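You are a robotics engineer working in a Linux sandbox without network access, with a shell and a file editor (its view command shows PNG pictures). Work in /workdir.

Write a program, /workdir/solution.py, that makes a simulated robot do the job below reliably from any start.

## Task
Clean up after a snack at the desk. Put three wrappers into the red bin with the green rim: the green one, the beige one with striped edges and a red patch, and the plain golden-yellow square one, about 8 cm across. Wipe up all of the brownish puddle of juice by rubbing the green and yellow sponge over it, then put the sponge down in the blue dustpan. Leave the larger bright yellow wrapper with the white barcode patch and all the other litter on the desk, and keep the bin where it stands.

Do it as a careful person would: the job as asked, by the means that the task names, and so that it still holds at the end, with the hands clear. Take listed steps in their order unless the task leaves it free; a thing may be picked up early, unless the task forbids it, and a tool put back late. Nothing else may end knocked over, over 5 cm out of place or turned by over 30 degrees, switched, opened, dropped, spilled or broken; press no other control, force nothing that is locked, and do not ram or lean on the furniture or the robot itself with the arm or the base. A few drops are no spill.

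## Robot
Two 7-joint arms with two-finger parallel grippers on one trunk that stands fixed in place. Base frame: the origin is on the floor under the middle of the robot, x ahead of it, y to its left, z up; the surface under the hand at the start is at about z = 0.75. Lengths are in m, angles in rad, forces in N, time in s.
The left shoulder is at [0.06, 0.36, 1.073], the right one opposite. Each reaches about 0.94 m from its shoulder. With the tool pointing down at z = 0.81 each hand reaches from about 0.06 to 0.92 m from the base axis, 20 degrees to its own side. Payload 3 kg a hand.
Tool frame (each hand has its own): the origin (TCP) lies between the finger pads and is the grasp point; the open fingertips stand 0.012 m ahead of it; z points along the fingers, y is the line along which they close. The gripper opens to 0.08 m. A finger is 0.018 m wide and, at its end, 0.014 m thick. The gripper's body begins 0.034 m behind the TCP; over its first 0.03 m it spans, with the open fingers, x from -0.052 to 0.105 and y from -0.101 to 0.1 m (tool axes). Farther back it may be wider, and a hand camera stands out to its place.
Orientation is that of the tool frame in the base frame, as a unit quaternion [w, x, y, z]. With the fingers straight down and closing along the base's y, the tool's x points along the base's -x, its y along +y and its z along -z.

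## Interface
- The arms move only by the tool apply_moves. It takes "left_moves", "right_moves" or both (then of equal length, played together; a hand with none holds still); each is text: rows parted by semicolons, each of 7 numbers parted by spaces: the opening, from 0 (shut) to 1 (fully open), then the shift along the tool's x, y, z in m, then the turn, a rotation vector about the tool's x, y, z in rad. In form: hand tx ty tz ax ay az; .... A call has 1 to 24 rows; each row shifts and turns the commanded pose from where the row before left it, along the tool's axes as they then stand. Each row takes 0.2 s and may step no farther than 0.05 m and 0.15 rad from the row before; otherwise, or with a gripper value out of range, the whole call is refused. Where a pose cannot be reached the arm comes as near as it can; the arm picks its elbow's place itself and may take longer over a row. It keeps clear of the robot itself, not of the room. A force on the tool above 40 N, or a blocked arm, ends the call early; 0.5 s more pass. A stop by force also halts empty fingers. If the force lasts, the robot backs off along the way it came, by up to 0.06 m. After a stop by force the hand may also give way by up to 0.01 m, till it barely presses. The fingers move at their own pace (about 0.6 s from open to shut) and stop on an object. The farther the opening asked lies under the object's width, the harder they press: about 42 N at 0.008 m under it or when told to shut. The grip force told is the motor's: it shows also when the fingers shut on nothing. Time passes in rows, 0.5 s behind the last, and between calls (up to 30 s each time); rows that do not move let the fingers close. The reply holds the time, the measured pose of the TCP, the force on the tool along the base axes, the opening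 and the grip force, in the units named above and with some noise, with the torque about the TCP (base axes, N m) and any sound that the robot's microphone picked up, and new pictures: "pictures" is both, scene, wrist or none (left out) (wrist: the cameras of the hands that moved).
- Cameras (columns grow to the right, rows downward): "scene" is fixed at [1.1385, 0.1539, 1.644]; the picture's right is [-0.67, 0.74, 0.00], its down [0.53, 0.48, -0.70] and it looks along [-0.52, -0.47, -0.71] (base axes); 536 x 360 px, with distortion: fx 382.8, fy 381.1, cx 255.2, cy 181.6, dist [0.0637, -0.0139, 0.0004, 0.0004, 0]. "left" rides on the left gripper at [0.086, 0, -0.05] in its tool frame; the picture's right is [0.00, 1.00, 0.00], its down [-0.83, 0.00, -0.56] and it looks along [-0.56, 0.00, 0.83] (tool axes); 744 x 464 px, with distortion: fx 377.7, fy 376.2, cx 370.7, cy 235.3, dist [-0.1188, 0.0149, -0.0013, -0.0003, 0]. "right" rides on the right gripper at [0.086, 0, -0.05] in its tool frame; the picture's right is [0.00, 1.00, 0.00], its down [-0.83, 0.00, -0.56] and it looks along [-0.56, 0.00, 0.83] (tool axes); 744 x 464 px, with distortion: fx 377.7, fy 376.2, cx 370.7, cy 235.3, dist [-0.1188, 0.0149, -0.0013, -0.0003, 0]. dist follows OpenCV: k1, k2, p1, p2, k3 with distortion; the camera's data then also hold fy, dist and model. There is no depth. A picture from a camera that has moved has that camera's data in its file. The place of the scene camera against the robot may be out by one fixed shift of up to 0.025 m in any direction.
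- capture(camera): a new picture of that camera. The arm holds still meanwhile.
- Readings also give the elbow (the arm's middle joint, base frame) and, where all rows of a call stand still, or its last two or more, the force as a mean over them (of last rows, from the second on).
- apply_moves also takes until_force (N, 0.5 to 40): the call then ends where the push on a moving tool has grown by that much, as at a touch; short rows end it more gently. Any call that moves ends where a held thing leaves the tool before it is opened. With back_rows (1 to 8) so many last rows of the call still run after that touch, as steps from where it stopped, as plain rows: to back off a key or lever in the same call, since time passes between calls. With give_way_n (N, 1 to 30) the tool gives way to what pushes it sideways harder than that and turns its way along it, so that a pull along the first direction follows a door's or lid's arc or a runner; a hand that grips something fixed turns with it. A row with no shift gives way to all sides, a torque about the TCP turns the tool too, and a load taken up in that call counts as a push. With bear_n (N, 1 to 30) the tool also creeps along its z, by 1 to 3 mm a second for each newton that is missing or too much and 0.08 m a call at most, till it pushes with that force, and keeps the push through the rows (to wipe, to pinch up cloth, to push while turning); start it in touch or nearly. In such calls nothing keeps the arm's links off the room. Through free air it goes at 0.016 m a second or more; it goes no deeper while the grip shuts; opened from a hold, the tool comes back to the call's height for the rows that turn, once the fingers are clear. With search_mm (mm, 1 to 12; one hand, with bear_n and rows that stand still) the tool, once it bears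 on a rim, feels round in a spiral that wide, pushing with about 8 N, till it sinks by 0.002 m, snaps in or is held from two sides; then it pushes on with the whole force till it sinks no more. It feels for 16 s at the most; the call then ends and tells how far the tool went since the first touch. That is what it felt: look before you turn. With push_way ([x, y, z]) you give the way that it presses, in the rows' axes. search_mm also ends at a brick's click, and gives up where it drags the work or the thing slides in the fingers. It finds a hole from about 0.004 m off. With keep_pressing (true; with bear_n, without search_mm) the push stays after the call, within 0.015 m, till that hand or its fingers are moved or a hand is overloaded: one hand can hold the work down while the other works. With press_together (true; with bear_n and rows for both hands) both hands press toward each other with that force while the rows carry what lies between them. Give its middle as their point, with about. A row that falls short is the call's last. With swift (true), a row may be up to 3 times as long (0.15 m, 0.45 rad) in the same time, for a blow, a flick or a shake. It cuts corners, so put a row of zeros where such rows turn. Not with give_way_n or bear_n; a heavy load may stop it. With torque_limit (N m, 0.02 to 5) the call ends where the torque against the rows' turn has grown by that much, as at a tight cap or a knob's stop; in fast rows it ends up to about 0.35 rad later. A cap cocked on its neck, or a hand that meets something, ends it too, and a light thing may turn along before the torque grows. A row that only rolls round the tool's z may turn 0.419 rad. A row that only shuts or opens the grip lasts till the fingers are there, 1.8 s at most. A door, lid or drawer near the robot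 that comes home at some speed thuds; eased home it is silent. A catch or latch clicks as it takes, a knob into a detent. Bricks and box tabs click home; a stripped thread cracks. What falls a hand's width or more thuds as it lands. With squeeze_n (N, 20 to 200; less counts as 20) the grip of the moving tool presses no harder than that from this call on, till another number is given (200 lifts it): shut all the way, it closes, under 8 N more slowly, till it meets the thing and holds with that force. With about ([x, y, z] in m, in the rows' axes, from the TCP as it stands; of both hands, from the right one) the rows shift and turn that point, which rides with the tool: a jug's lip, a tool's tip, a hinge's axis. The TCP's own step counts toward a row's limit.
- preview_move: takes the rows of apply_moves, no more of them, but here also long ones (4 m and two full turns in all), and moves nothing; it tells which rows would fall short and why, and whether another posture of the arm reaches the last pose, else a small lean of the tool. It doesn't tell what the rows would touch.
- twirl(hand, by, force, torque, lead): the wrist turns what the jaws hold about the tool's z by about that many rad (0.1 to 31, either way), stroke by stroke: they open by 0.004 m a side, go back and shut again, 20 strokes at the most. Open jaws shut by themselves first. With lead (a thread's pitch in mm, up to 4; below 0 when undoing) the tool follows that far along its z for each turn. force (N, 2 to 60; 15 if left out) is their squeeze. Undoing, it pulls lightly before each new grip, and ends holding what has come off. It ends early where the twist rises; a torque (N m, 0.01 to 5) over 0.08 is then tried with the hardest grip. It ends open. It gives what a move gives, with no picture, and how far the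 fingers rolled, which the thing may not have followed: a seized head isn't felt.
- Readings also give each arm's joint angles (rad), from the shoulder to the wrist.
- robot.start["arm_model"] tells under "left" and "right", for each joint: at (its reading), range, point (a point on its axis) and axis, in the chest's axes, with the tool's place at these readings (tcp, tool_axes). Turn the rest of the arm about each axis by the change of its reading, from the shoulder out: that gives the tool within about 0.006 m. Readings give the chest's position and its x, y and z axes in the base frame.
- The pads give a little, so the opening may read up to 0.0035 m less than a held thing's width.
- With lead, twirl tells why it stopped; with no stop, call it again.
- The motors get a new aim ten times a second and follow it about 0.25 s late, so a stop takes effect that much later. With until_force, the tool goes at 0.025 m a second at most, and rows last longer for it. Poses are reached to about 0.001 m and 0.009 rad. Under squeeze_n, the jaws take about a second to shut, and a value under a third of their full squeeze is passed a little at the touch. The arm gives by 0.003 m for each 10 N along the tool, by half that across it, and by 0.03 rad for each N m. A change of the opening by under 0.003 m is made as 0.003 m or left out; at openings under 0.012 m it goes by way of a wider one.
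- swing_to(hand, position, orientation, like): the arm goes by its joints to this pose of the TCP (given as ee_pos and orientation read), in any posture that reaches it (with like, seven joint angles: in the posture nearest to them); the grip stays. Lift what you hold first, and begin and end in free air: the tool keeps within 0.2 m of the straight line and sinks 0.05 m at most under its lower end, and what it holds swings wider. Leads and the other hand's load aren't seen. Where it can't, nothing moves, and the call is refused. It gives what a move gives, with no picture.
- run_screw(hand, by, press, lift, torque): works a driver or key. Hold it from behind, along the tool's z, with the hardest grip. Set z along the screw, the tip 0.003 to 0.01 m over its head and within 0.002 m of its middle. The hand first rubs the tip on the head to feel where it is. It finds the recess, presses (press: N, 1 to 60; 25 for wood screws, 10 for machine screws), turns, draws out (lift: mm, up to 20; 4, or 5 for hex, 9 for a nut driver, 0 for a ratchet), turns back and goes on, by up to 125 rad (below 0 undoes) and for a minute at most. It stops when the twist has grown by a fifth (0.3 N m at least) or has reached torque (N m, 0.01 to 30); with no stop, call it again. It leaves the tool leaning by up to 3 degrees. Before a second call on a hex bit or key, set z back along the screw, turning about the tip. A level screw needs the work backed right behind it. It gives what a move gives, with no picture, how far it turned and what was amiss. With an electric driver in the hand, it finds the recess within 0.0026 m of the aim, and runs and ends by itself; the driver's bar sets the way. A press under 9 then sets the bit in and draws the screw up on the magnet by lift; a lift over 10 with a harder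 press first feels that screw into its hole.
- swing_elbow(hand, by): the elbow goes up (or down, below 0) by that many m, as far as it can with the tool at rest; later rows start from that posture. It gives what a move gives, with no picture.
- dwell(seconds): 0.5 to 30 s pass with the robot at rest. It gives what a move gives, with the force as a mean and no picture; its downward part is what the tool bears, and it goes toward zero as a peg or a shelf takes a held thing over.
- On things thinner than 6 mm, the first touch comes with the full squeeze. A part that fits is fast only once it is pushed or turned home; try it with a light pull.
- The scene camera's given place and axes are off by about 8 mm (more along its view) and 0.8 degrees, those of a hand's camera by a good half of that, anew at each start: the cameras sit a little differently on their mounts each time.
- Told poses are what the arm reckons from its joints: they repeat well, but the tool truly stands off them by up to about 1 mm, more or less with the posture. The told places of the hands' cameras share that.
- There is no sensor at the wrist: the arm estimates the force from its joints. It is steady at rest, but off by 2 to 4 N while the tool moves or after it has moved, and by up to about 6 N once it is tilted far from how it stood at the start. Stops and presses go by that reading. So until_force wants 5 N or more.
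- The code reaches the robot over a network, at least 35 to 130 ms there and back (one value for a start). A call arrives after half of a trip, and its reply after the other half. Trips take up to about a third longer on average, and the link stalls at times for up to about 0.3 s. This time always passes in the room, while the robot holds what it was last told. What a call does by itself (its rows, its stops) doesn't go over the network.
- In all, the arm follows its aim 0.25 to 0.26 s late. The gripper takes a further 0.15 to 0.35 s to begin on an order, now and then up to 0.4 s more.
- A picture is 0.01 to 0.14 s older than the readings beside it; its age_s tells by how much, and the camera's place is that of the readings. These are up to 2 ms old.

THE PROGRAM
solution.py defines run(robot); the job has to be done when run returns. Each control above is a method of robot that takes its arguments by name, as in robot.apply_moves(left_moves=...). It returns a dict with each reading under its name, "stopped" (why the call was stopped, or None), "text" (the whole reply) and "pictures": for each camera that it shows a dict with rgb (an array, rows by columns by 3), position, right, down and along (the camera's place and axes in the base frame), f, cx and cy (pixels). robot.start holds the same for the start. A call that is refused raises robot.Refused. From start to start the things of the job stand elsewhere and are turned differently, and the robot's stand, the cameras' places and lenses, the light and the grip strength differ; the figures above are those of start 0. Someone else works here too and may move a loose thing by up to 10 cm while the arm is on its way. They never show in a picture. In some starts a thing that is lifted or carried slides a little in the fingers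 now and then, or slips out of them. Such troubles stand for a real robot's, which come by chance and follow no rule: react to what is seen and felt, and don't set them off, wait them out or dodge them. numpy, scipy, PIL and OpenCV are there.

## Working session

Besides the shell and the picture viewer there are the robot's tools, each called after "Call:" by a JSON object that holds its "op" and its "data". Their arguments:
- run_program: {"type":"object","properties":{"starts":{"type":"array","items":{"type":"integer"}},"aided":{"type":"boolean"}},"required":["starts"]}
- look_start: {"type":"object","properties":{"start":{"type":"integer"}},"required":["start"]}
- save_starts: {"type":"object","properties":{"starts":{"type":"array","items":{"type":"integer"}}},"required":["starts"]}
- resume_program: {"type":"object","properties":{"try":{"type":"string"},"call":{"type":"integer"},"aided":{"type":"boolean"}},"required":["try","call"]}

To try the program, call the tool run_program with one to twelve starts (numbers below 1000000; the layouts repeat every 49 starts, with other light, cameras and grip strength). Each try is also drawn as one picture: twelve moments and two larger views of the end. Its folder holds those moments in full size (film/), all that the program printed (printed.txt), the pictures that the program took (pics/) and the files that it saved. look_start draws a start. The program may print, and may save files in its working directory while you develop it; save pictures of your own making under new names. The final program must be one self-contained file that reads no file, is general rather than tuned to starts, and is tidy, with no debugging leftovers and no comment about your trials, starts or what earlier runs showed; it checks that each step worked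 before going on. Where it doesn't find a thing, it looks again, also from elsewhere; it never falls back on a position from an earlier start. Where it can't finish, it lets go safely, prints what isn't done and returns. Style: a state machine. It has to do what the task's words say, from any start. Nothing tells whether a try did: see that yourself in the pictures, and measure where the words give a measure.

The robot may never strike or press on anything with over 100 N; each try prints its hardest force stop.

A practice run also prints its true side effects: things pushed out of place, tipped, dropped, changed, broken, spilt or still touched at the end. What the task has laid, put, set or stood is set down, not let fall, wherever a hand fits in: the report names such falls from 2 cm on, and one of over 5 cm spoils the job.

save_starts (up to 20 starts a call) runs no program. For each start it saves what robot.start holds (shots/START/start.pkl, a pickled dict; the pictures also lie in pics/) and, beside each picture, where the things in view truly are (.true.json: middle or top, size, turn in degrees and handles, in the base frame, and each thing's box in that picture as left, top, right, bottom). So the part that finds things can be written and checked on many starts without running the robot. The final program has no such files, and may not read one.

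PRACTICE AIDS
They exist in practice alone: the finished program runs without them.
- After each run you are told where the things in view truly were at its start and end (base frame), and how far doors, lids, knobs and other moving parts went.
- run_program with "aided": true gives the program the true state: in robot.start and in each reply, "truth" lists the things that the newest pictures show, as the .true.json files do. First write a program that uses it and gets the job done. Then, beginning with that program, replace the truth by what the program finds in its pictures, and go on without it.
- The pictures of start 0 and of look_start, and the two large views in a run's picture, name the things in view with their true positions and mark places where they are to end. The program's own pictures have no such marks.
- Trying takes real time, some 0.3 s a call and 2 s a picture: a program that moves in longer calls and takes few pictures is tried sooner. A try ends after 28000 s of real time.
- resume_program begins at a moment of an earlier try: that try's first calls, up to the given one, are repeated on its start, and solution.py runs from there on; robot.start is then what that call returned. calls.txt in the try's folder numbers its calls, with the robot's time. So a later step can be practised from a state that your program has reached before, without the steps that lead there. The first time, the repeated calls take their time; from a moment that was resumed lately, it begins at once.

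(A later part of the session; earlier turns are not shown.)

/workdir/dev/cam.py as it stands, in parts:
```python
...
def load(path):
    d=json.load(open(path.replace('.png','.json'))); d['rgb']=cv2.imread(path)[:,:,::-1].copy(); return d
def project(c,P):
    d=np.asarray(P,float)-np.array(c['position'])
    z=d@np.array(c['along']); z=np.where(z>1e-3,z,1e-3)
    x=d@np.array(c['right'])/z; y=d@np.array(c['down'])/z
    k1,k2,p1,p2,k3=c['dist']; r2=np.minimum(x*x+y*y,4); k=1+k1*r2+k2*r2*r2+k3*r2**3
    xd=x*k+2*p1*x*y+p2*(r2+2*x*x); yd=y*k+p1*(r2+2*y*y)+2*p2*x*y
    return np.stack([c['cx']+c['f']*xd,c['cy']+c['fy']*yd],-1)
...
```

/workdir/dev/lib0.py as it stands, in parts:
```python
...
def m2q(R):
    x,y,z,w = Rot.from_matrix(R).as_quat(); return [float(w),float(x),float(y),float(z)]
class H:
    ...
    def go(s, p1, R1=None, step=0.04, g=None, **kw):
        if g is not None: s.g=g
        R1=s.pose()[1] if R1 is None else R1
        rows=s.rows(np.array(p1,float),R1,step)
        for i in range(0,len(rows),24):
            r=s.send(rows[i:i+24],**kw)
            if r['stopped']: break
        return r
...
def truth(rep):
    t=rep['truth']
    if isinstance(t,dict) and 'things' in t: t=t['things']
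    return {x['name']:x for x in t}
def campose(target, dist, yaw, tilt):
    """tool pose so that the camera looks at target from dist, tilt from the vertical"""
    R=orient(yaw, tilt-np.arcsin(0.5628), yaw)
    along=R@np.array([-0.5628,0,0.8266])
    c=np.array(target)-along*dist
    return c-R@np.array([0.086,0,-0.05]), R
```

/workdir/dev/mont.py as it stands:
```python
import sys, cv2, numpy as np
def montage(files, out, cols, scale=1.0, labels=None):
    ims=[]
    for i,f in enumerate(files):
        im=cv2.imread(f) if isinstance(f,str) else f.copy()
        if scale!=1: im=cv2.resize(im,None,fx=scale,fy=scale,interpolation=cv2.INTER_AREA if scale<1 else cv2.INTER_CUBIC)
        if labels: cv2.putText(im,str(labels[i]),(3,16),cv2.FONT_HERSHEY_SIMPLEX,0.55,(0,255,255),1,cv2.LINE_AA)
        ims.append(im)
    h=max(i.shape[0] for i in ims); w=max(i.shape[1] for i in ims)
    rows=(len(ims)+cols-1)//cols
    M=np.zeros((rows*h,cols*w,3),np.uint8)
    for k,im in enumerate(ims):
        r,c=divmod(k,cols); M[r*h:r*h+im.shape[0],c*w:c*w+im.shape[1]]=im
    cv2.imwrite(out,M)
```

View /workdir/view/a.png

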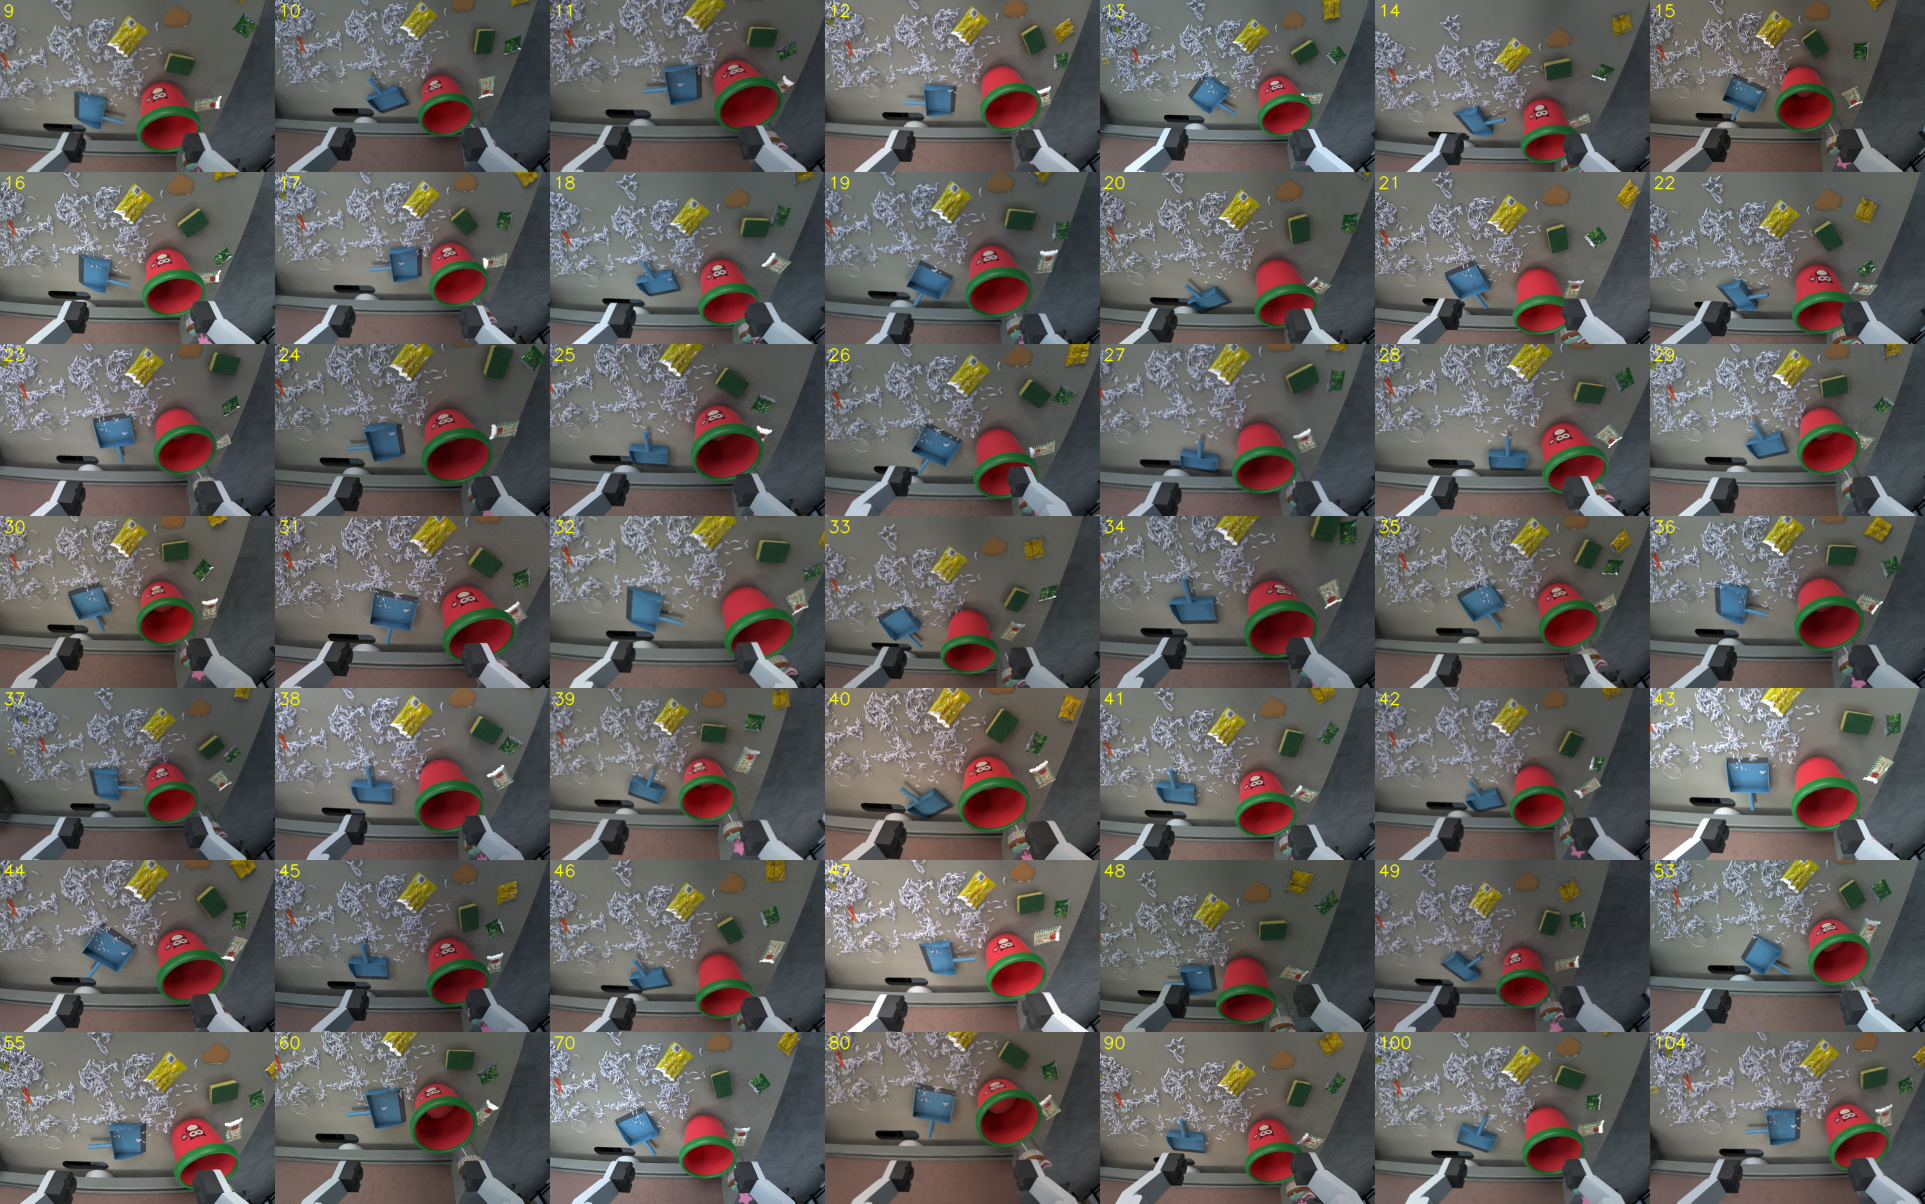

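```bash
cd /workdir; cat > dev/p1_base.py <<'EOF'
"""Cleans up a desk: three wrappers into the bin, the juice wiped up, the sponge into the dustpan.

The hand cameras find the things by colour and shape. Each pose of the hand is chosen among
many for reach and for clearance from what stands about. A state machine runs the steps, checks
each one by touch and by sight, and repeats what did not work.
"""
from dataclasses import dataclass, field
from enum import Enum, auto

import cv2
import numpy as np
from scipy import ndimage, optimize
from scipy.spatial.transform import Rotation

# Lengths are in m, angles in rad, forces in N.
DESK = 0.75
UP = np.array([0.0, 0.0, 1.0])

FULL_OPENING = 0.08
FINGERTIP = 0.012
WRIST_BEHIND_TCP = 0.207
WRIST_RANGE = 0.80
CAMERA_PLACE = np.array([0.086, 0.0, -0.05])
CAMERA_SLANT = 0.598

BIN_TOP = DESK + 0.202
BIN_MOUTH = 0.090
BIN_RIM = 0.112
SPONGE_HALF = np.array([0.046, 0.031, 0.016])
CAP_HEIGHT = DESK + 0.244
RAIL_TOP = DESK + 0.130

# The dustpan's own frame: the origin is the middle of its floor, x runs towards the handle.
PAN_HALF = np.array([0.069, 0.084])
PAN_FLOOR = 0.003
PAN_WALL = 0.055
PAN_LIP = 0.022
PAN_HANDLE = 0.106


# ---------------------------------------------------------------------------------- geometry

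def heading(angle):
    """Level unit vectors at these angles from the base's x."""
    return np.stack([np.cos(angle), np.sin(angle), np.zeros_like(angle)], axis=-1)


def bearing(vector):
    return np.arctan2(vector[..., 1], vector[..., 0])


def wrapped(angle, period=2 * np.pi):
    return (angle + period / 2) % period - period / 2


def turned(vector):
    return Rotation.from_rotvec(vector).as_matrix()


def at_height(point, z):
    return np.array([point[0], point[1], z])


def level_distance(a, b):
    return np.linalg.norm(np.asarray(a)[..., :2] - np.asarray(b)[..., :2], axis=-1)


def tool_axes(yaw, lean=0.0, toward=0.0):
    """The hand pointing down, its camera facing `yaw`, its fingers leaning `toward` a bearing."""
    yaw, lean, toward = np.broadcast_arrays(*(np.asarray(a, float) for a in (yaw, lean, toward)))
    tilt = turned(heading(toward - np.pi / 2) * lean[..., None])
    return tilt @ turned(UP * yaw[..., None]) @ np.diag([-1.0, 1.0, -1.0])


def combinations(*choices):
    return [grid.ravel() for grid in np.meshgrid(*choices, indexing="ij")]


def ring(centre, radius, z, spacing=0.015):
    angles = np.linspace(0, 2 * np.pi, int(2 * np.pi * radius / spacing) + 4, endpoint=False)
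    return at_height(centre, z) + radius * heading(angles)


def line(start, end, spacing=0.008):
    return np.linspace(start, end, int(np.linalg.norm(np.subtract(end, start)) / spacing) + 2)


EOF
cat > dev/p3_kin.py <<'EOF'
# --------------------------------------------------------------------------------- kinematics

@dataclass
class Postures:
    """A batch of joint angles, with where they put the joints and the tool."""
    angles: np.ndarray
    joints: np.ndarray
    axes: np.ndarray
    position: np.ndarray
    rotation: np.ndarray


class Kinematics:
    LEAST_ELBOW_BEND = 0.6
    JOINT_MARGIN = 0.04

    def __init__(self, start, side):
        model = start["arm_model"][side]
        chest, frame = np.array(start["chest position"]), np.array(start["chest axes"])
        self.rest = np.array(model["at"])
        self.low, self.high = np.array(model["range"]).T
        self.low, self.high = self.low + self.JOINT_MARGIN, self.high - self.JOINT_MARGIN
        self.low[3] = self.LEAST_ELBOW_BEND
        self.points = chest + np.array(model["point"]) @ frame
        self.axes = np.array(model["axis"]) @ frame
        self.axes /= np.linalg.norm(self.axes, axis=1, keepdims=True)
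        self.tcp = chest + np.array(model["tcp"]) @ frame
        self.tool = (np.array(model["tool_axes"]) @ frame).T
        self.shoulder = self.points[0]
        self.sense = np.sign(self.axes[0, 2])

    def forward(self, angles):
        angles = np.atleast_2d(angles)
        rotation, shift = np.tile(np.eye(3), (len(angles), 1, 1)), np.zeros((len(angles), 3))
        joints, axes = [], []
        for point, axis, angle in zip(self.points, self.axes, (angles - self.rest).T):
            joints.append(rotation @ point + shift)
            axes.append(rotation @ axis)
            rotation = rotation @ turned(angle[:, None] * axis)
            shift = joints[-1] - rotation @ point
        return Postures(angles, np.stack(joints, 1), np.stack(axes, 1),
                        rotation @ self.tcp + shift, rotation @ self.tool)

    def solve(self, angles, position, rotation, rounds=25):
        """The postures nearest to `angles` that reach the poses, and which of them do."""
        for _ in range(rounds + 1):
            now = self.forward(angles)
            twist = Rotation.from_matrix(rotation @ now.rotation.transpose(0, 2, 1)).as_rotvec()
            error = np.hstack([position - now.position, 0.3 * twist])
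            columns = np.concatenate([np.cross(now.axes, now.position[:, None] - now.joints),
                                      0.3 * now.axes], axis=2)
            for _ in range(2):
                normal = columns.transpose(0, 2, 1) @ columns + 1e-4 * np.eye(6)
                step = (columns @ np.linalg.solve(normal, error[..., None]))[..., 0]
                stuck = (((now.angles <= self.low) & (step < 0))
                         | ((now.angles >= self.high) & (step > 0)))
                columns = columns * ~stuck[..., None]
            step /= np.maximum(1, np.abs(step).max(axis=1, keepdims=True) / 0.35)
            angles = np.clip(now.angles + step, self.low, self.high)
        return now, np.linalg.norm(error, axis=1) < 0.0015

    def first_guess(self, position, rotation, swivel):
        """Elbow-up postures facing the poses, the elbow swung aside by `swivel`."""
        aim = bearing(position - WRIST_BEHIND_TCP * rotation[:, :, 2] - self.shoulder)
        far = np.clip((level_distance(position, self.shoulder) - 0.35) / 0.45, 0, 1)
        middle = (self.low[6] + self.high[6]) / 2
        yaw = bearing(rotation[:, :, 1]) - np.pi / 2
        roll = middle + wrapped(self.sense * (aim - yaw) - middle)
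        angles = np.stack([self.sense * (aim + 0.6 * swivel), 0.9 * far, -self.sense * swivel,
                           2.6 - 1.5 * far, 0 * far, 0.5 + 0.5 * far, roll], axis=1)
        return np.clip(angles, self.low, self.high)


def hand_boxes(opening):
    """The hand as boxes in the tool frame, each a low and a high corner."""
    tips, knuckles = opening / 2 + 0.014, opening / 2 + 0.028
    return np.array([
        [[-0.009, -tips, -0.012], [0.009, tips, FINGERTIP]],
        [[-0.010, -knuckles, -0.034], [0.010, knuckles, -0.012]],
        [[-0.021, -0.104, -0.060], [0.021, 0.104, -0.034]],
        [[-0.030, -0.104, -0.125], [0.030, 0.104, -0.060]],
        [[-0.056, -0.018, -0.092], [-0.020, 0.018, -0.046]],
        [[0.020, -0.016, -0.100], [0.110, 0.016, -0.049]],
        [[-0.042, 0.000, -0.160], [0.042, 0.100, -0.100]],
        [[-0.046, -0.046, -0.290], [0.046, 0.046, -0.100]]])


def near(points, places, margin):
    inside = (points > places.min(axis=0) - margin) & (points < places.max(axis=0) + margin)
    return points[inside.all(axis=1)].astype(np.float32)


def box_clearance(position, rotation, boxes, points):
    """For each pose, the least distance from boxes that ride on the tool to the points."""
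    points = near(points, position, 0.36)
    least = np.full(len(position), 1.0)
    for at in range(0, len(position) if len(points) else 0, 100):
        part = slice(at, at + 100)
        offsets = (points - position[part, None].astype(np.float32)).transpose(0, 2, 1)
        local = rotation[part].transpose(0, 2, 1).astype(np.float32) @ offsets
        for low, high in np.asarray(boxes, np.float32)[..., None]:
            gap = np.maximum(np.maximum(low - local, local - high), 0)
            least[part] = np.minimum(least[part], np.sqrt((gap * gap).sum(axis=1).min(axis=1)))
    return least


def lowest(position, rotation, boxes):
    """For each pose, the height of the boxes' lowest corner over the desk."""
    heights = rotation[:, None, None, 2] * np.asarray(boxes)
    return position[:, 2] + heights.min(axis=2).sum(axis=2).min(axis=1) - DESK


def link_clearance(postures, points):
    """For each posture, the least distance from the forearm and the wrist to the points."""
    elbow, wrist, side = postures.joints[:, 3], postures.joints[:, 5], postures.axes[:, 5]
    column = postures.position - WRIST_BEHIND_TCP * postures.rotation[:, :, 2]
    points = near(points, np.vstack([elbow, wrist, column]), 0.25)
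    least = np.full(len(wrist), 1.0)
    capsules = [(wrist, column, 0.058), (wrist, wrist + 0.085 * side, 0.050),
                (wrist, elbow, 0.055), (wrist + 0.085 * side, elbow + 0.02 * side, 0.045)]
    for start, end, radius in capsules if len(points) else []:
        offsets, along = points - start[:, None], (end - start)[:, None]
        share = np.clip((offsets * along).sum(axis=2) / (along * along).sum(axis=2), 0, 1)
        distance = np.linalg.norm(offsets - share[..., None] * along, axis=2)
        least = np.minimum(least, distance.min(axis=1) - radius)
    return least


EOF
cat dev/p1_base.py dev/p3_kin.py > dev/k.py; python3 - <<'EOF'
import sys,pickle,time; sys.path.insert(0,'dev')
from mont import *; from cam import *; from k import *
ims=[]
for s,side in ((8,'right'),(3,'left'),(5,'right'),(2,'left')):
    d=pickle.load(open(f'shots/{s}/start.pkl','rb')); K=Kinematics(d,side); P=K.forward(np.array(d[side+'_joint angles']))
    print(P.position,d[side+'_ee_pos'],P.joints[0,3],d[side+'_elbow'])
    c=d['pictures']['scene']; im=cv2.resize(c['rgb'][:,:,::-1],None,fx=2,fy=2)
    elbow,wrist,sd=P.joints[0,3],P.joints[0,5],P.axes[0,5]; col=P.position[0]-0.207*P.rotation[0,:,2]
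    for a,b,r in [(wrist,col,.058),(wrist,wrist+.085*sd,.05),(wrist,elbow,.055),(wrist+.085*sd,elbow+.02*sd,.045)]:
        for p in np.linspace(a,b,4):
            uv=project(c,p)*2; cv2.circle(im,tuple(np.int32(uv)),int(2*r*c['f']/((p-c['position'])@c['along'])),(0,0,255),1)
    ims.append(im[:400])
montage(ims,'view/a.png',2,0.85)
d=pickle.load(open('shots/4/start.pkl','rb')); K=Kinematics(d,'right')
print(K.forward(np.array([[0.443,0.354,-0.051,1.26,-0.024,1.426,0.4],[-1.134,0.56,0.728,1.602,-0.154,1.011,-1.131]])).position,'vs 0.6909,-0.0994,1.21; 0.6728,-0.6886,1.0229')
rng=np.random.default_rng(0); n=400
p=np.c_[rng.uniform(0.25,0.8,n),rng.uniform(-0.3,0.0,n),np.full(n,0.765)]; R=tool_axes(rng.uniform(-1.2,3.2,n))
t=time.time(); S,ok=K.solve(K.first_guess(p,R,np.zeros(n)),p,R); print(time.time()-t,ok.mean(),p[~ok][:10],np.abs(S.angles[ok][:,2]).max())
EOF
```

```text
[[ 0.41388117 -0.43137649  1.16363493]] [0.4136, -0.4312, 1.163] [-0.05971824 -0.34861794  1.3766716 ] [-0.059, -0.3488, 1.3769]
[[0.50673489 0.09608833 1.1602721 ]] [0.5074, 0.0963, 1.1611] [0.09253147 0.3362012  1.39717956] [0.092, 0.3359, 1.397]
[[ 0.50353906 -0.367634    1.25652452]] [0.503, -0.3682, 1.2563] [ 0.02799979 -0.36586453  1.39821047] [0.028, -0.366, 1.398]
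[[0.6128828  0.09040784 1.22717814]] [0.6125, 0.0908, 1.2264] [0.18767323 0.30375922 1.36833721] [0.188, 0.3039, 1.368]
[[ 0.69067144 -0.09952587  1.21000183]
 [ 0.67312786 -0.6879049   1.02333468]] vs 0.6909,-0.0994,1.21; 0.6728,-0.6886,1.0229
0.07047486305236816 0.995 [[ 0.2590902  -0.29853018  0.765     ]
 [ 0.78494585 -0.00426911  0.765     ]] 0.973076043685236
```

View /workdir/view/a.png

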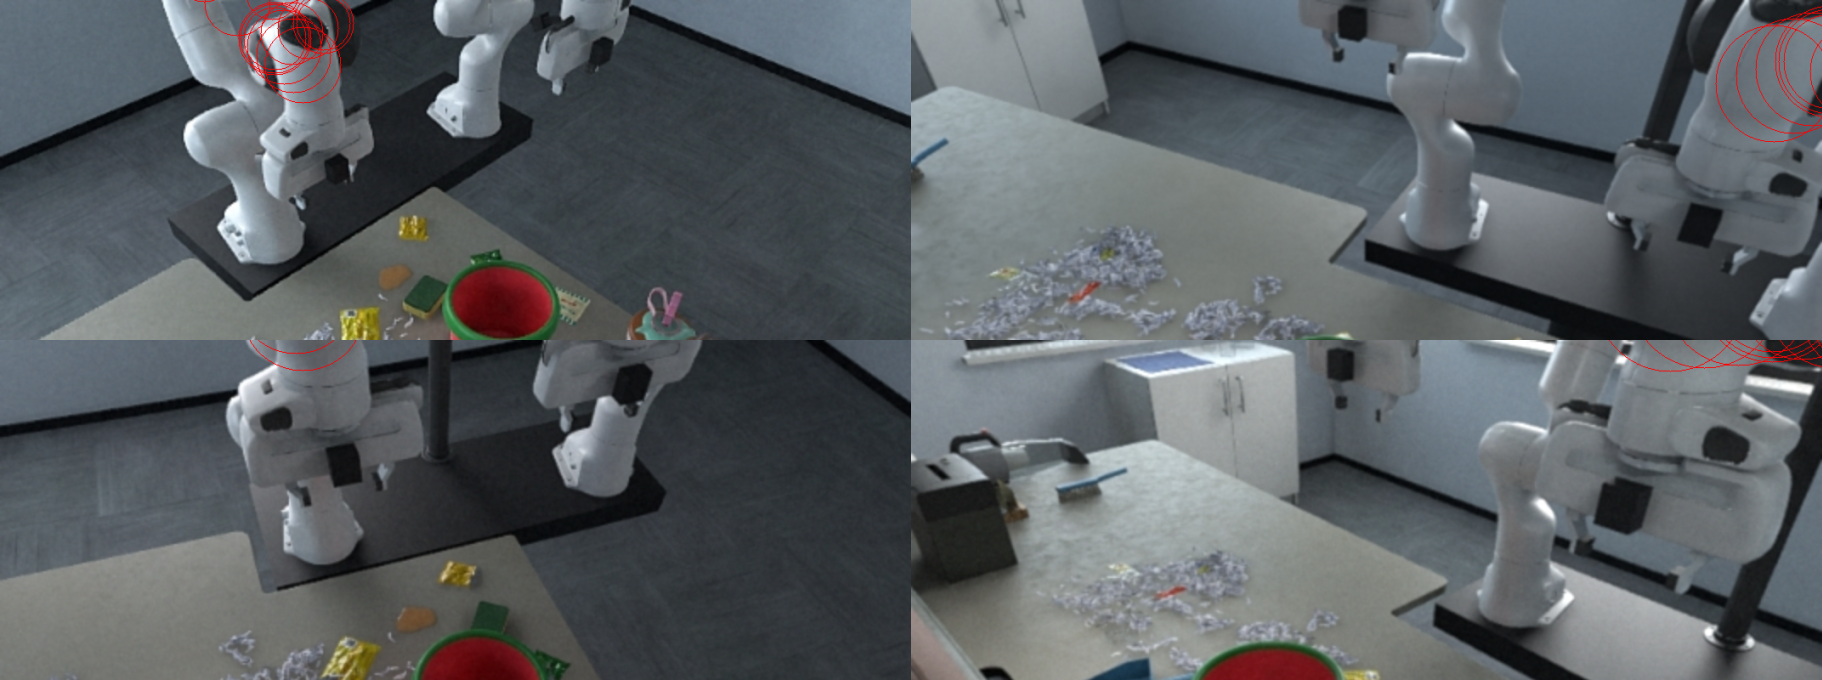

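```bash
cd /workdir; cat > dev/e6.py <<'EOF'
def run(robot):
    T=truth(robot.start)
    h=H(robot,'right'); l=H(robot,'left')
    l.go([0.35,0.42,1.2]); h.last=l.last
    K={s:Kinematics(robot.start,s) for s in ('left','right')}
    B=np.array(T['red bin']['centre']); B[2]=0.75
    worst=0
    views=[(B+[-0.27,0.08,0],0.55),(B+[0.07,-0.27,0],0.5),(B+[0.05,0.2,0],0.5),(B+[0,0,0.2],0.26)]
    for tgt,dist in views:
        k=K['right']; az=bearing(tgt-k.shoulder)
        for tilt in np.arange(0.15,1.2,0.1):
            p,R=campose(tgt,dist,az*0.7,tilt)
            S,ok=k.solve(k.first_guess(p[None],R[None],np.zeros(1)),p[None],R[None])
            if ok[0] and S.angles[0,3]>0.8 and p[2]>1.07: break
        else: continue
        try: h.last=robot.swing_to(hand='right',position=p.tolist(),orientation=m2q(R),like=S.angles[0].tolist())
        except robot.Refused as e: print('refused',e); continue
        worst=max(worst,np.abs(np.array(h.last['right_joint angles'])-S.angles[0]).max())
        T.update(truth(robot.capture(camera='right')))
    print('like err',round(worst,3))
    json.dump(T,open('truth.json','w'))
EOF
cat dev/lib0.py dev/p1_base.py dev/p3_kin.py dev/e6.py > solution.py
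```

```text
(no output)
```

Call:
{"op": "run_program", "data": {"starts": [490,491,492,493,495,496,497,498,500,502,504,506], "aided": true}}

```text
start 490: the program ran to its end; ended at 11 s after 9 calls; force stops 0; side effects: sponge was laid on the spill, not wiped over it; picture: runs/010_start490/film.png
truly, at the start (base frame, m): toffee wrapper middle [0.423, -0.122, 0.757], turned 123.0 degrees; red bin middle [0.771, -0.288, 0.849], turned -87.0 degrees; pea snack wrapper middle [0.553, -0.055, 0.755], turned 21.0 degrees; cake wrapper middle [0.794, -0.048, 0.754], turned 105.0 degrees; sponge middle [0.555, -0.18, 0.766]; desk dustpan middle [0.788, -0.571, 0.778], turned 128.0 degrees; wafer wrapper middle [0.47, -0.443, 0.756], turned -39.0 degrees
truly, at the end (base frame, m): toffee wrapper middle [0.423, -0.122, 0.757], turned 123.0 degrees; red bin middle [0.771, -0.288, 0.849], turned -87.0 degrees; pea snack wrapper middle [0.553, -0.055, 0.755], turned 21.0 degrees; cake wrapper middle [0.794, -0.048, 0.754], turned 105.0 degrees; sponge middle [0.555, -0.18, 0.766]; desk dustpan middle [0.788, -0.571, 0.778], turned 128.0 degrees; green bin ring middle [0.771, -0.288, 0.938], turned -87.0 degrees; pink star cap middle [0.978, -0.134, 0.994], turned -90.0 degrees; cupcake lid middle [0.977, -0.134, 0.87], turned -90.0 degrees; cupcake bottle middle [0.978, -0.134, 0.835], turned -90.0 degrees
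like err 0.02

start 491: the program ran to its end; ended at 12 s after 9 calls; force stops 0; side effects: sponge was laid on the spill, not wiped over it; picture: runs/010_start491/film.png
truly, at the start (base frame, m): toffee wrapper middle [0.271, -0.08, 0.757], turned 16.0 degrees; red bin middle [0.68, -0.25, 0.849], turned -90.0 degrees; pea snack wrapper middle [0.482, -0.065, 0.755], turned 86.0 degrees; cake wrapper middle [0.659, 0.016, 0.754], turned 88.0 degrees; sponge middle [0.509, -0.197, 0.766]; desk dustpan middle [0.84, -0.544, 0.778], turned -113.0 degrees; green bin ring middle [0.68, -0.25, 0.938], turned -90.0 degrees
truly, at the end (base frame, m): toffee wrapper middle [0.271, -0.08, 0.757], turned 16.0 degrees; red bin middle [0.68, -0.25, 0.849], turned -90.0 degrees; pea snack wrapper middle [0.482, -0.065, 0.755], turned 86.0 degrees; cake wrapper middle [0.659, 0.016, 0.754], turned 88.0 degrees; sponge middle [0.509, -0.197, 0.766]; desk dustpan middle [0.84, -0.544, 0.778], turned -113.0 degrees; green bin ring middle [0.68, -0.25, 0.938], turned -90.0 degrees; pink star cap middle [0.928, -0.084, 0.994], turned -90.0 degrees; cupcake lid middle [0.927, -0.084, 0.87], turned -90.0 degrees; cupcake bottle middle [0.928, -0.084, 0.835], turned -90.0 degrees
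like err 0.073

start 492: the program ran to its end; ended at 10 s after 9 calls; force stops 0; side effects: sponge was laid on the spill, not wiped over it; picture: runs/010_start492/film.png
truly, at the start (base frame, m): toffee wrapper middle [0.353, -0.099, 0.757], turned 33.0 degrees; red bin middle [0.771, -0.277, 0.849], turned -1.0 degrees; pea snack wrapper middle [0.664, -0.076, 0.755], turned 14.0 degrees; cake wrapper middle [0.807, -0.039, 0.754], turned 106.0 degrees; sponge middle [0.555, -0.212, 0.766]; desk dustpan middle [0.827, -0.583, 0.778], turned 155.0 degrees
truly, at the end (base frame, m): toffee wrapper middle [0.353, -0.099, 0.757], turned 33.0 degrees; red bin middle [0.771, -0.277, 0.849], turned -1.0 degrees; pea snack wrapper middle [0.664, -0.076, 0.755], turned 14.0 degrees; cake wrapper middle [0.807, -0.039, 0.754], turned 106.0 degrees; sponge middle [0.555, -0.212, 0.766]; desk dustpan middle [0.827, -0.583, 0.778], turned 155.0 degrees; green bin ring middle [0.771, -0.277, 0.938], turned -1.0 degrees; pink star cap middle [1.028, -0.084, 0.994], turned -90.0 degrees; cupcake lid middle [1.027, -0.084, 0.87], turned -90.0 degrees; wafer wrapper middle [0.52, -0.393, 0.756], turned -39.0 degrees
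like err 0.019

start 493: the program ran to its end; ended at 11 s after 9 calls; force stops 0; side effects: sponge was laid on the spill, not wiped over it; picture: runs/010_start493/film.png
truly, at the start (base frame, m): toffee wrapper middle [0.366, -0.093, 0.757], turned 50.0 degrees; red bin middle [0.736, -0.268, 0.849], turned 90.0 degrees; pea snack wrapper middle [0.532, -0.044, 0.755], turned -79.0 degrees; cake wrapper middle [0.738, -0.004, 0.754], turned 72.0 degrees; sponge middle [0.561, -0.172, 0.766]; desk dustpan middle [0.87, -0.561, 0.778], turned -77.0 degrees; green bin ring middle [0.736, -0.268, 0.938], turned 90.0 degrees; wafer wrapper middle [0.52, -0.393, 0.756], turned -39.0 degrees
truly, at the end (base frame, m): toffee wrapper middle [0.366, -0.093, 0.757], turned 50.0 degrees; red bin middle [0.736, -0.268, 0.849], turned 90.0 degrees; pea snack wrapper middle [0.532, -0.044, 0.755], turned -79.0 degrees; cake wrapper middle [0.738, -0.004, 0.754], turned 72.0 degrees; sponge middle [0.561, -0.172, 0.766]; desk dustpan middle [0.87, -0.561, 0.778], turned -77.0 degrees; green bin ring middle [0.736, -0.268, 0.938], turned 90.0 degrees; pink star cap middle [1.028, -0.084, 0.994], turned -90.0 degrees; cupcake lid middle [1.027, -0.084, 0.87], turned -90.0 degrees; wafer wrapper middle [0.52, -0.393, 0.756], turned -39.0 degrees
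like err 0.02

start 495: the program ran to its end; ended at 12 s after 9 calls; force stops 0; side effects: sponge was laid on the spill, not wiped over it; picture: runs/010_start495/film.png
truly, at the start (base frame, m): toffee wrapper middle [0.264, -0.1, 0.757], turned -36.0 degrees; red bin middle [0.652, -0.219, 0.849], turned 0.0 degrees; pea snack wrapper middle [0.55, -0.026, 0.755], turned -138.0 degrees; cake wrapper middle [0.713, 0.003, 0.754], turned -16.0 degrees; sponge middle [0.426, -0.097, 0.766]; desk dustpan middle [0.686, -0.544, 0.778], turned 97.0 degrees; green bin ring middle [0.652, -0.219, 0.938], turned 0.0 degrees; pink star cap middle [0.928, -0.084, 0.994], turned -90.0 degrees; cupcake lid middle [0.927, -0.084, 0.87], turned -90.0 degrees
truly, at the end (base frame, m): toffee wrapper middle [0.264, -0.1, 0.757], turned -36.0 degrees; red bin middle [0.652, -0.219, 0.849], turned 0.0 degrees; pea snack wrapper middle [0.55, -0.026, 0.755], turned -138.0 degrees; cake wrapper middle [0.713, 0.003, 0.754], turned -16.0 degrees; sponge middle [0.426, -0.097, 0.766]; desk dustpan middle [0.686, -0.544, 0.778], turned 97.0 degrees; green bin ring middle [0.652, -0.219, 0.938], turned 0.0 degrees; pink star cap middle [0.928, -0.084, 0.994], turned -90.0 degrees; cupcake lid middle [0.927, -0.084, 0.87], turned -90.0 degrees; cupcake bottle middle [0.928, -0.084, 0.835], turned -90.0 degrees
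like err 0.022

start 496: the program ran to its end; ended at 7 s after 7 calls; force stops 0; side effects: sponge was laid on the spill, not wiped over it; picture: runs/010_start496/film.png
truly, at the start (base frame, m): toffee wrapper middle [0.632, 0.319, 0.757], turned -129.0 degrees; red bin middle [0.93, 0.05, 0.849], turned -90.0 degrees; pea snack wrapper middle [0.757, 0.3, 0.755], turned 36.0 degrees; cake wrapper middle [0.916, 0.251, 0.754], turned -158.0 degrees; sponge middle [0.724, 0.124, 0.766]; desk dustpan middle [0.956, -0.268, 0.778], turned -89.0 degrees; wafer wrapper middle [0.67, -0.093, 0.756], turned -39.0 degrees
truly, at the end (base frame, m): toffee wrapper middle [0.632, 0.319, 0.757], turned -129.0 degrees; red bin middle [0.93, 0.05, 0.849], turned -90.0 degrees; pea snack wrapper middle [0.757, 0.3, 0.755], turned 36.0 degrees; cake wrapper middle [0.916, 0.251, 0.754], turned -158.0 degrees; sponge middle [0.724, 0.124, 0.766]; desk dustpan middle [0.956, -0.268, 0.778], turned -89.0 degrees; green bin ring middle [0.93, 0.05, 0.938], turned -90.0 degrees; wafer wrapper middle [0.67, -0.093, 0.756], turned -39.0 degrees; pink star cap middle [1.178, 0.216, 0.994], turned -90.0 degrees; cupcake lid middle [1.177, 0.216, 0.87], turned -90.0 degrees
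like err 0.041

start 497: the program ran to its end; ended at 10 s after 9 calls; force stops 0; side effects: sponge was laid on the spill, not wiped over it; picture: runs/010_start497/film.png
truly, at the start (base frame, m): toffee wrapper middle [0.442, -0.029, 0.757], turned -27.0 degrees; red bin middle [0.697, -0.287, 0.849], turned 95.0 degrees; pea snack wrapper middle [0.562, -0.062, 0.755], turned -154.0 degrees; cake wrapper middle [0.768, 0.012, 0.754], turned 41.0 degrees; sponge middle [0.469, -0.199, 0.766]; desk dustpan middle [0.729, -0.617, 0.778], turned -149.0 degrees; green bin ring middle [0.697, -0.287, 0.938], turned 95.0 degrees
truly, at the end (base frame, m): toffee wrapper middle [0.442, -0.029, 0.757], turned -27.0 degrees; red bin middle [0.697, -0.287, 0.849], turned 95.0 degrees; pea snack wrapper middle [0.562, -0.062, 0.755], turned -154.0 degrees; cake wrapper middle [0.768, 0.012, 0.754], turned 41.0 degrees; sponge middle [0.469, -0.199, 0.766]; desk dustpan middle [0.729, -0.617, 0.778], turned -149.0 degrees; green bin ring middle [0.697, -0.287, 0.938], turned 95.0 degrees; pink star cap middle [0.928, -0.084, 0.994], turned -90.0 degrees; cupcake lid middle [0.927, -0.084, 0.87], turned -90.0 degrees; cupcake bottle middle [0.928, -0.084, 0.835], turned -90.0 degrees
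like err 0.041

start 498: the program ran to its end; ended at 13 s after 9 calls; force stops 0; side effects: sponge was laid on the spill, not wiped over it; picture: runs/010_start498/film.png
truly, at the start (base frame, m): toffee wrapper middle [0.265, -0.085, 0.757], turned 43.0 degrees; red bin middle [0.68, -0.25, 0.849], turned -90.0 degrees; pea snack wrapper middle [0.472, -0.042, 0.755], turned -116.0 degrees; cake wrapper middle [0.662, -0.021, 0.754], turned -168.0 degrees; sponge middle [0.459, -0.233, 0.766]; desk dustpan middle [0.707, -0.634, 0.778], turned -13.0 degrees; green bin ring middle [0.68, -0.25, 0.938], turned -90.0 degrees
truly, at the end (base frame, m): toffee wrapper middle [0.265, -0.085, 0.757], turned 43.0 degrees; red bin middle [0.68, -0.25, 0.849], turned -90.0 degrees; pea snack wrapper middle [0.472, -0.042, 0.755], turned -116.0 degrees; cake wrapper middle [0.662, -0.021, 0.754], turned -168.0 degrees; sponge middle [0.459, -0.233, 0.766]; desk dustpan middle [0.707, -0.634, 0.778], turned -13.0 degrees; green bin ring middle [0.68, -0.25, 0.938], turned -90.0 degrees; pink star cap middle [0.928, -0.084, 0.994], turned -90.0 degrees; cupcake lid middle [0.927, -0.084, 0.87], turned -90.0 degrees; cupcake bottle middle [0.928, -0.084, 0.835], turned -90.0 degrees
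like err 0.061

start 500: the program ran to its end; ended at 11 s after 9 calls; force stops 0; side effects: sponge was laid on the spill, not wiped over it; picture: runs/010_start500/film.png
truly, at the start (base frame, m): toffee wrapper middle [0.354, -0.012, 0.757], turned 14.0 degrees; red bin middle [0.785, -0.282, 0.849], turned -84.0 degrees; pea snack wrapper middle [0.551, 0.018, 0.755], turned -66.0 degrees; cake wrapper middle [0.775, -0.038, 0.754], turned 15.0 degrees; sponge middle [0.536, -0.126, 0.766]; desk dustpan middle [0.804, -0.555, 0.778], turned -156.0 degrees; green bin ring middle [0.785, -0.282, 0.938], turned -84.0 degrees; wafer wrapper middle [0.47, -0.393, 0.756], turned -39.0 degrees
truly, at the end (base frame, m): toffee wrapper middle [0.354, -0.012, 0.757], turned 14.0 degrees; red bin middle [0.785, -0.282, 0.849], turned -84.0 degrees; pea snack wrapper middle [0.551, 0.018, 0.755], turned -66.0 degrees; cake wrapper middle [0.775, -0.038, 0.754], turned 15.0 degrees; sponge middle [0.536, -0.126, 0.766]; desk dustpan middle [0.804, -0.555, 0.778], turned -156.0 degrees; green bin ring middle [0.785, -0.282, 0.938], turned -84.0 degrees; pink star cap middle [0.978, -0.084, 0.994], turned -90.0 degrees; cupcake lid middle [0.977, -0.084, 0.87], turned -90.0 degrees; cupcake bottle middle [0.978, -0.084, 0.835], turned -90.0 degrees
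like err 0.056

start 502: the program ran to its end; ended at 9 s after 9 calls; force stops 0; side effects: sponge was laid on the spill, not wiped over it; picture: runs/010_start502/film.png
truly, at the start (base frame, m): toffee wrapper middle [0.468, -0.013, 0.757], turned 42.0 degrees; red bin middle [0.714, -0.245, 0.849], turned -166.0 degrees; pea snack wrapper middle [0.598, 0.02, 0.755], turned -157.0 degrees; cake wrapper middle [0.808, 0.004, 0.754], turned -159.0 degrees; sponge middle [0.509, -0.142, 0.766]; desk dustpan middle [0.81, -0.576, 0.778], turned -95.0 degrees; green bin ring middle [0.714, -0.245, 0.938], turned -166.0 degrees
truly, at the end (base frame, m): toffee wrapper middle [0.468, -0.013, 0.757], turned 42.0 degrees; red bin middle [0.714, -0.245, 0.849], turned -166.0 degrees; pea snack wrapper middle [0.598, 0.02, 0.755], turned -157.0 degrees; cake wrapper middle [0.808, 0.004, 0.754], turned -159.0 degrees; sponge middle [0.509, -0.142, 0.766]; desk dustpan middle [0.81, -0.576, 0.778], turned -95.0 degrees; green bin ring middle [0.714, -0.245, 0.938], turned -166.0 degrees; pink star cap middle [0.978, -0.084, 0.994], turned -90.0 degrees; cupcake lid middle [0.977, -0.084, 0.87], turned -90.0 degrees; cupcake bottle middle [0.978, -0.084, 0.835], turned -90.0 degrees
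like err 0.046

start 504: the program ran to its end; ended at 12 s after 9 calls; force stops 0; side effects: sponge was laid on the spill, not wiped over it; picture: runs/010_start504/film.png
truly, at the start (base frame, m): toffee wrapper middle [0.333, -0.065, 0.757], turned 117.0 degrees; red bin middle [0.746, -0.298, 0.849], turned -91.0 degrees; pea snack wrapper middle [0.53, -0.07, 0.755], turned -107.0 degrees; cake wrapper middle [0.827, -0.096, 0.754], turned -59.0 degrees; sponge middle [0.511, -0.27, 0.766]; desk dustpan middle [0.793, -0.589, 0.778], turned 111.0 degrees; green bin ring middle [0.746, -0.298, 0.938], turned -91.0 degrees; pink star cap middle [0.978, -0.134, 0.994], turned -90.0 degrees
truly, at the end (base frame, m): toffee wrapper middle [0.333, -0.065, 0.757], turned 117.0 degrees; red bin middle [0.746, -0.298, 0.849], turned -91.0 degrees; pea snack wrapper middle [0.53, -0.07, 0.755], turned -107.0 degrees; cake wrapper middle [0.827, -0.096, 0.754], turned -59.0 degrees; sponge middle [0.511, -0.27, 0.766]; desk dustpan middle [0.793, -0.589, 0.778], turned 111.0 degrees; green bin ring middle [0.746, -0.298, 0.938], turned -91.0 degrees; pink star cap middle [0.978, -0.134, 0.994], turned -90.0 degrees; cupcake lid middle [0.977, -0.134, 0.87], turned -90.0 degrees; cupcake bottle middle [0.978, -0.134, 0.835], turned -90.0 degrees
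like err 0.012

start 506: the program ran to its end; ended at 10 s after 9 calls; force stops 0; side effects: sponge was laid on the spill, not wiped over it; picture: runs/010_start506/film.png
truly, at the start (base frame, m): toffee wrapper middle [0.385, -0.087, 0.757], turned 11.0 degrees; red bin middle [0.78, -0.25, 0.849], turned -90.0 degrees; pea snack wrapper middle [0.739, 0.009, 0.755], turned -41.0 degrees; cake wrapper middle [0.866, -0.021, 0.754], turned 101.0 degrees; sponge middle [0.578, -0.171, 0.766]; desk dustpan middle [0.836, -0.535, 0.778], turned 76.0 degrees; green bin ring middle [0.78, -0.25, 0.938], turned -90.0 degrees; wafer wrapper middle [0.52, -0.393, 0.756], turned -39.0 degrees
truly, at the end (base frame, m): toffee wrapper middle [0.385, -0.087, 0.757], turned 11.0 degrees; red bin middle [0.78, -0.25, 0.849], turned -90.0 degrees; pea snack wrapper middle [0.739, 0.009, 0.755], turned -41.0 degrees; cake wrapper middle [0.866, -0.021, 0.754], turned 101.0 degrees; sponge middle [0.578, -0.171, 0.766]; desk dustpan middle [0.836, -0.535, 0.778], turned 76.0 degrees; green bin ring middle [0.78, -0.25, 0.938], turned -90.0 degrees; pink star cap middle [1.028, -0.084, 0.994], turned -90.0 degrees; cupcake lid middle [1.027, -0.084, 0.87], turned -90.0 degrees; cupcake bottle middle [1.028, -0.084, 0.835], turned -90.0 degrees
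like err 0.075
```

```bash
cd /workdir; python3 - <<'EOF'
import sys,glob,os; sys.path.insert(0,'dev')
from mont import *
f=[]
for s in (491,496,504,506): f+=(sorted(glob.glob(f'runs/010_start{s}/pics/*right.png'))[1:]*2)[:4]
montage(f,'view/a.png',4,0.6)
EOF
cat > dev/stats.py <<'EOF'
import sys,glob,os,json; sys.path.insert(0,'dev')
from cam import *
def desk_ref(rgb):
    im=cv2.GaussianBlur(rgb,(0,0),1.5).astype(np.float32)[:330]
    g=im.mean(2); sd=np.sqrt(np.maximum(cv2.blur(g*g,(11,11))-cv2.blur(g,(11,11))**2,0))
    sat=1-im.min(2)/np.maximum(im.max(2),1)
    m=(sd<0.03*g)&(sat<0.3)&(g>40)
    px=im[m]; warm=(px[:,0]+px[:,1])/(2*px[:,2]); px=px[warm>np.percentile(warm,55)]
    return np.median(px,0)
if __name__=='__main__':
  res={}
  for r in sorted(glob.glob('runs/010_*')):
    T=json.load(open(r+'/truth.json')); fs=sorted(glob.glob(r+'/pics/*right.png'))
    ref=desk_ref(load(fs[0])['rgb']); print(r,ref,[desk_ref(load(f)['rgb']).round().tolist() for f in fs[1:3]])
    w=np.array(T['pink star cap']['centre'])-[0.508,0.309,0.238] 
    for f in fs[1:4]:
        c=load(f); hsv=cv2.cvtColor(cv2.GaussianBlur(c['rgb'],(0,0),0.8).astype(np.float32)/ref.astype(np.float32),cv2.COLOR_RGB2HSV)
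        B=np.array(T['red bin']['centre']); D=np.array(T['desk dustpan']['centre']); dy=np.radians(T['desk dustpan']['yaw'])
        pts={n:(np.array(T[n]['centre']),0.018) for n in ('toffee wrapper','pea snack wrapper','cake wrapper','pink star cap')}
        pts['star']=(pts.pop('pink star cap')[0]+[0,0,0.01],0.006)
        pts['sponge']=(np.array(T['sponge']['centre'])+[0,0,0.016],0.018); pts['wafer']=(w,0.025); pts['puddle']=(w+[-0.074,0.158,-0.006],0.015)
        pts['rim']=(B+[-0.102,0,0.098],0.003); pts['red']=(B+[0,0,0.1],0.05); pts['pan']=(D+[-0.04*np.cos(dy),-0.04*np.sin(dy),-0.025],0.025)
        pts['board']=(w+[0.545,-0.05,0.19],0.005); pts['floor']=(w+[0.1,0.58,0],0.03); pts['desk']=(w+[-0.17,0.15,0],0.02)
        for n,(p,h) in pts.items():
            g=np.linspace(-h,h,9); P=p+np.stack([*np.meshgrid(g,g),np.zeros((9,9))],-1); uv=project(c,P).reshape(-1,2).round().astype(int)
            if uv.min()<0 or uv[:,0].max()>743 or uv[:,1].max()>(463 if abs(uv[:,0].mean()-372)<100 else 330): continue
            res.setdefault(n,[]).append(hsv[uv[:,1],uv[:,0]])
  np.set_printoptions(precision=2,suppress=True,linewidth=200)
  for n,v in res.items():
    a=np.concatenate(v); 
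    if n in('red','board'): a[:,0]=(a[:,0]+180)%360-180
    print('%-18s'%n,len(v),'H',np.percentile(a[:,0],[2,15,50,85,98]).round(),'S',np.percentile(a[:,1],[2,15,50,85,98]),'V',np.percentile(a[:,2],[2,15,50,85,98]))
EOF
python3 dev/stats.py
```

```text
runs/010_start490 [95. 93. 89.] [[101.0, 103.0, 100.0], [113.0, 110.0, 103.0]]
runs/010_start491 [111. 111. 105.] [[91.0, 92.0, 87.0], [121.0, 118.0, 110.0]]
runs/010_start492 [100. 113. 112.] [[85.0, 98.0, 98.0], [112.0, 123.0, 120.0]]
runs/010_start493 [112. 114. 111.] [[103.0, 105.0, 103.0], [110.0, 109.0, 104.0]]
runs/010_start495 [111. 109. 101.] [[89.0, 90.0, 85.0], [107.0, 105.0, 97.0]]
runs/010_start496 [102. 100.  92.] [[99.0, 98.0, 89.0], [129.0, 122.0, 108.0]]
runs/010_start497 [108. 105. 101.] [[92.0, 92.0, 91.0], [119.0, 112.0, 106.0]]
runs/010_start498 [135. 130. 120.] [[104.0, 104.0, 98.0], [135.0, 130.0, 119.0]]
runs/010_start500 [113. 112. 106.] [[100.0, 103.0, 99.0], [116.0, 115.0, 109.0]]
runs/010_start502 [107. 109. 103.] [[90.0, 92.0, 90.0], [114.0, 113.0, 106.0]]
runs/010_start504 [65. 52. 47.] [[74.0, 60.0, 54.0], [100.0, 106.0, 114.0]]
runs/010_start506 [111. 113. 107.] [[95.0, 96.0, 91.0], [114.0, 113.0, 106.0]]
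toffee wrapper     12 H [43. 46. 49. 50. 52.] S [0.3  0.6  0.84 0.93 0.97] V [0.81 0.97 1.15 1.47 2.69]
pea snack wrapper  25 H [ 97. 112. 135. 147. 354.] S [0.18 0.29 0.44 0.61 0.85] V [0.35 0.48 0.64 0.95 1.53]
cake wrapper       26 H [  5.  14.  54. 353. 358.] S [0.05 0.11 0.22 0.79 0.88] V [0.9  1.02 1.17 1.44 2.18]
sponge             13 H [120. 141. 144. 147. 149.] S [0.4  0.45 0.49 0.52 0.55] V [0.42 0.45 0.48 0.57 1.  ]
wafer              12 H [43. 47. 53. 57. 61.] S [0.34 0.52 0.7  0.85 0.93] V [0.88 1.06 1.35 1.7  3.36]
puddle             12 H [27. 28. 29. 30. 32.] S [0.46 0.48 0.5  0.52 0.6 ] V [0.93 0.96 1.02 1.23 2.28]
desk               12 H [ 39. 188. 201. 210. 218.] S [0.02 0.04 0.07 0.1  0.13] V [0.76 0.8  0.85 0.98 1.63]
rim                24 H [ 11. 126. 137. 141. 356.] S [0.32 0.4  0.56 0.7  0.81] V [0.59 0.76 0.92 1.14 1.87]
pan                19 H [113. 207. 209. 211. 355.] S [0.39 0.46 0.51 0.59 0.85] V [0.5  1.01 1.37 1.57 2.72]
board              4 H [ 1.  4.  6. 16. 18.] S [0.14 0.16 0.21 0.32 0.33] V [1.   1.02 1.09 2.14 2.17]
red                15 H [-7. -6. -4. -1. -0.] S [0.62 0.81 0.9  0.98 1.  ] V [0.35 0.61 0.84 1.16 1.73]
floor              11 H [ 98. 208. 212. 216. 221.] S [0.01 0.2  0.22 0.24 0.26] V [0.52 0.56 0.62 0.7  0.96]
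star               1 H [319. 319. 319. 320. 320.] S [0.34 0.34 0.34 0.35 0.35] V [1.72 1.72 1.73 1.74 1.74]
```

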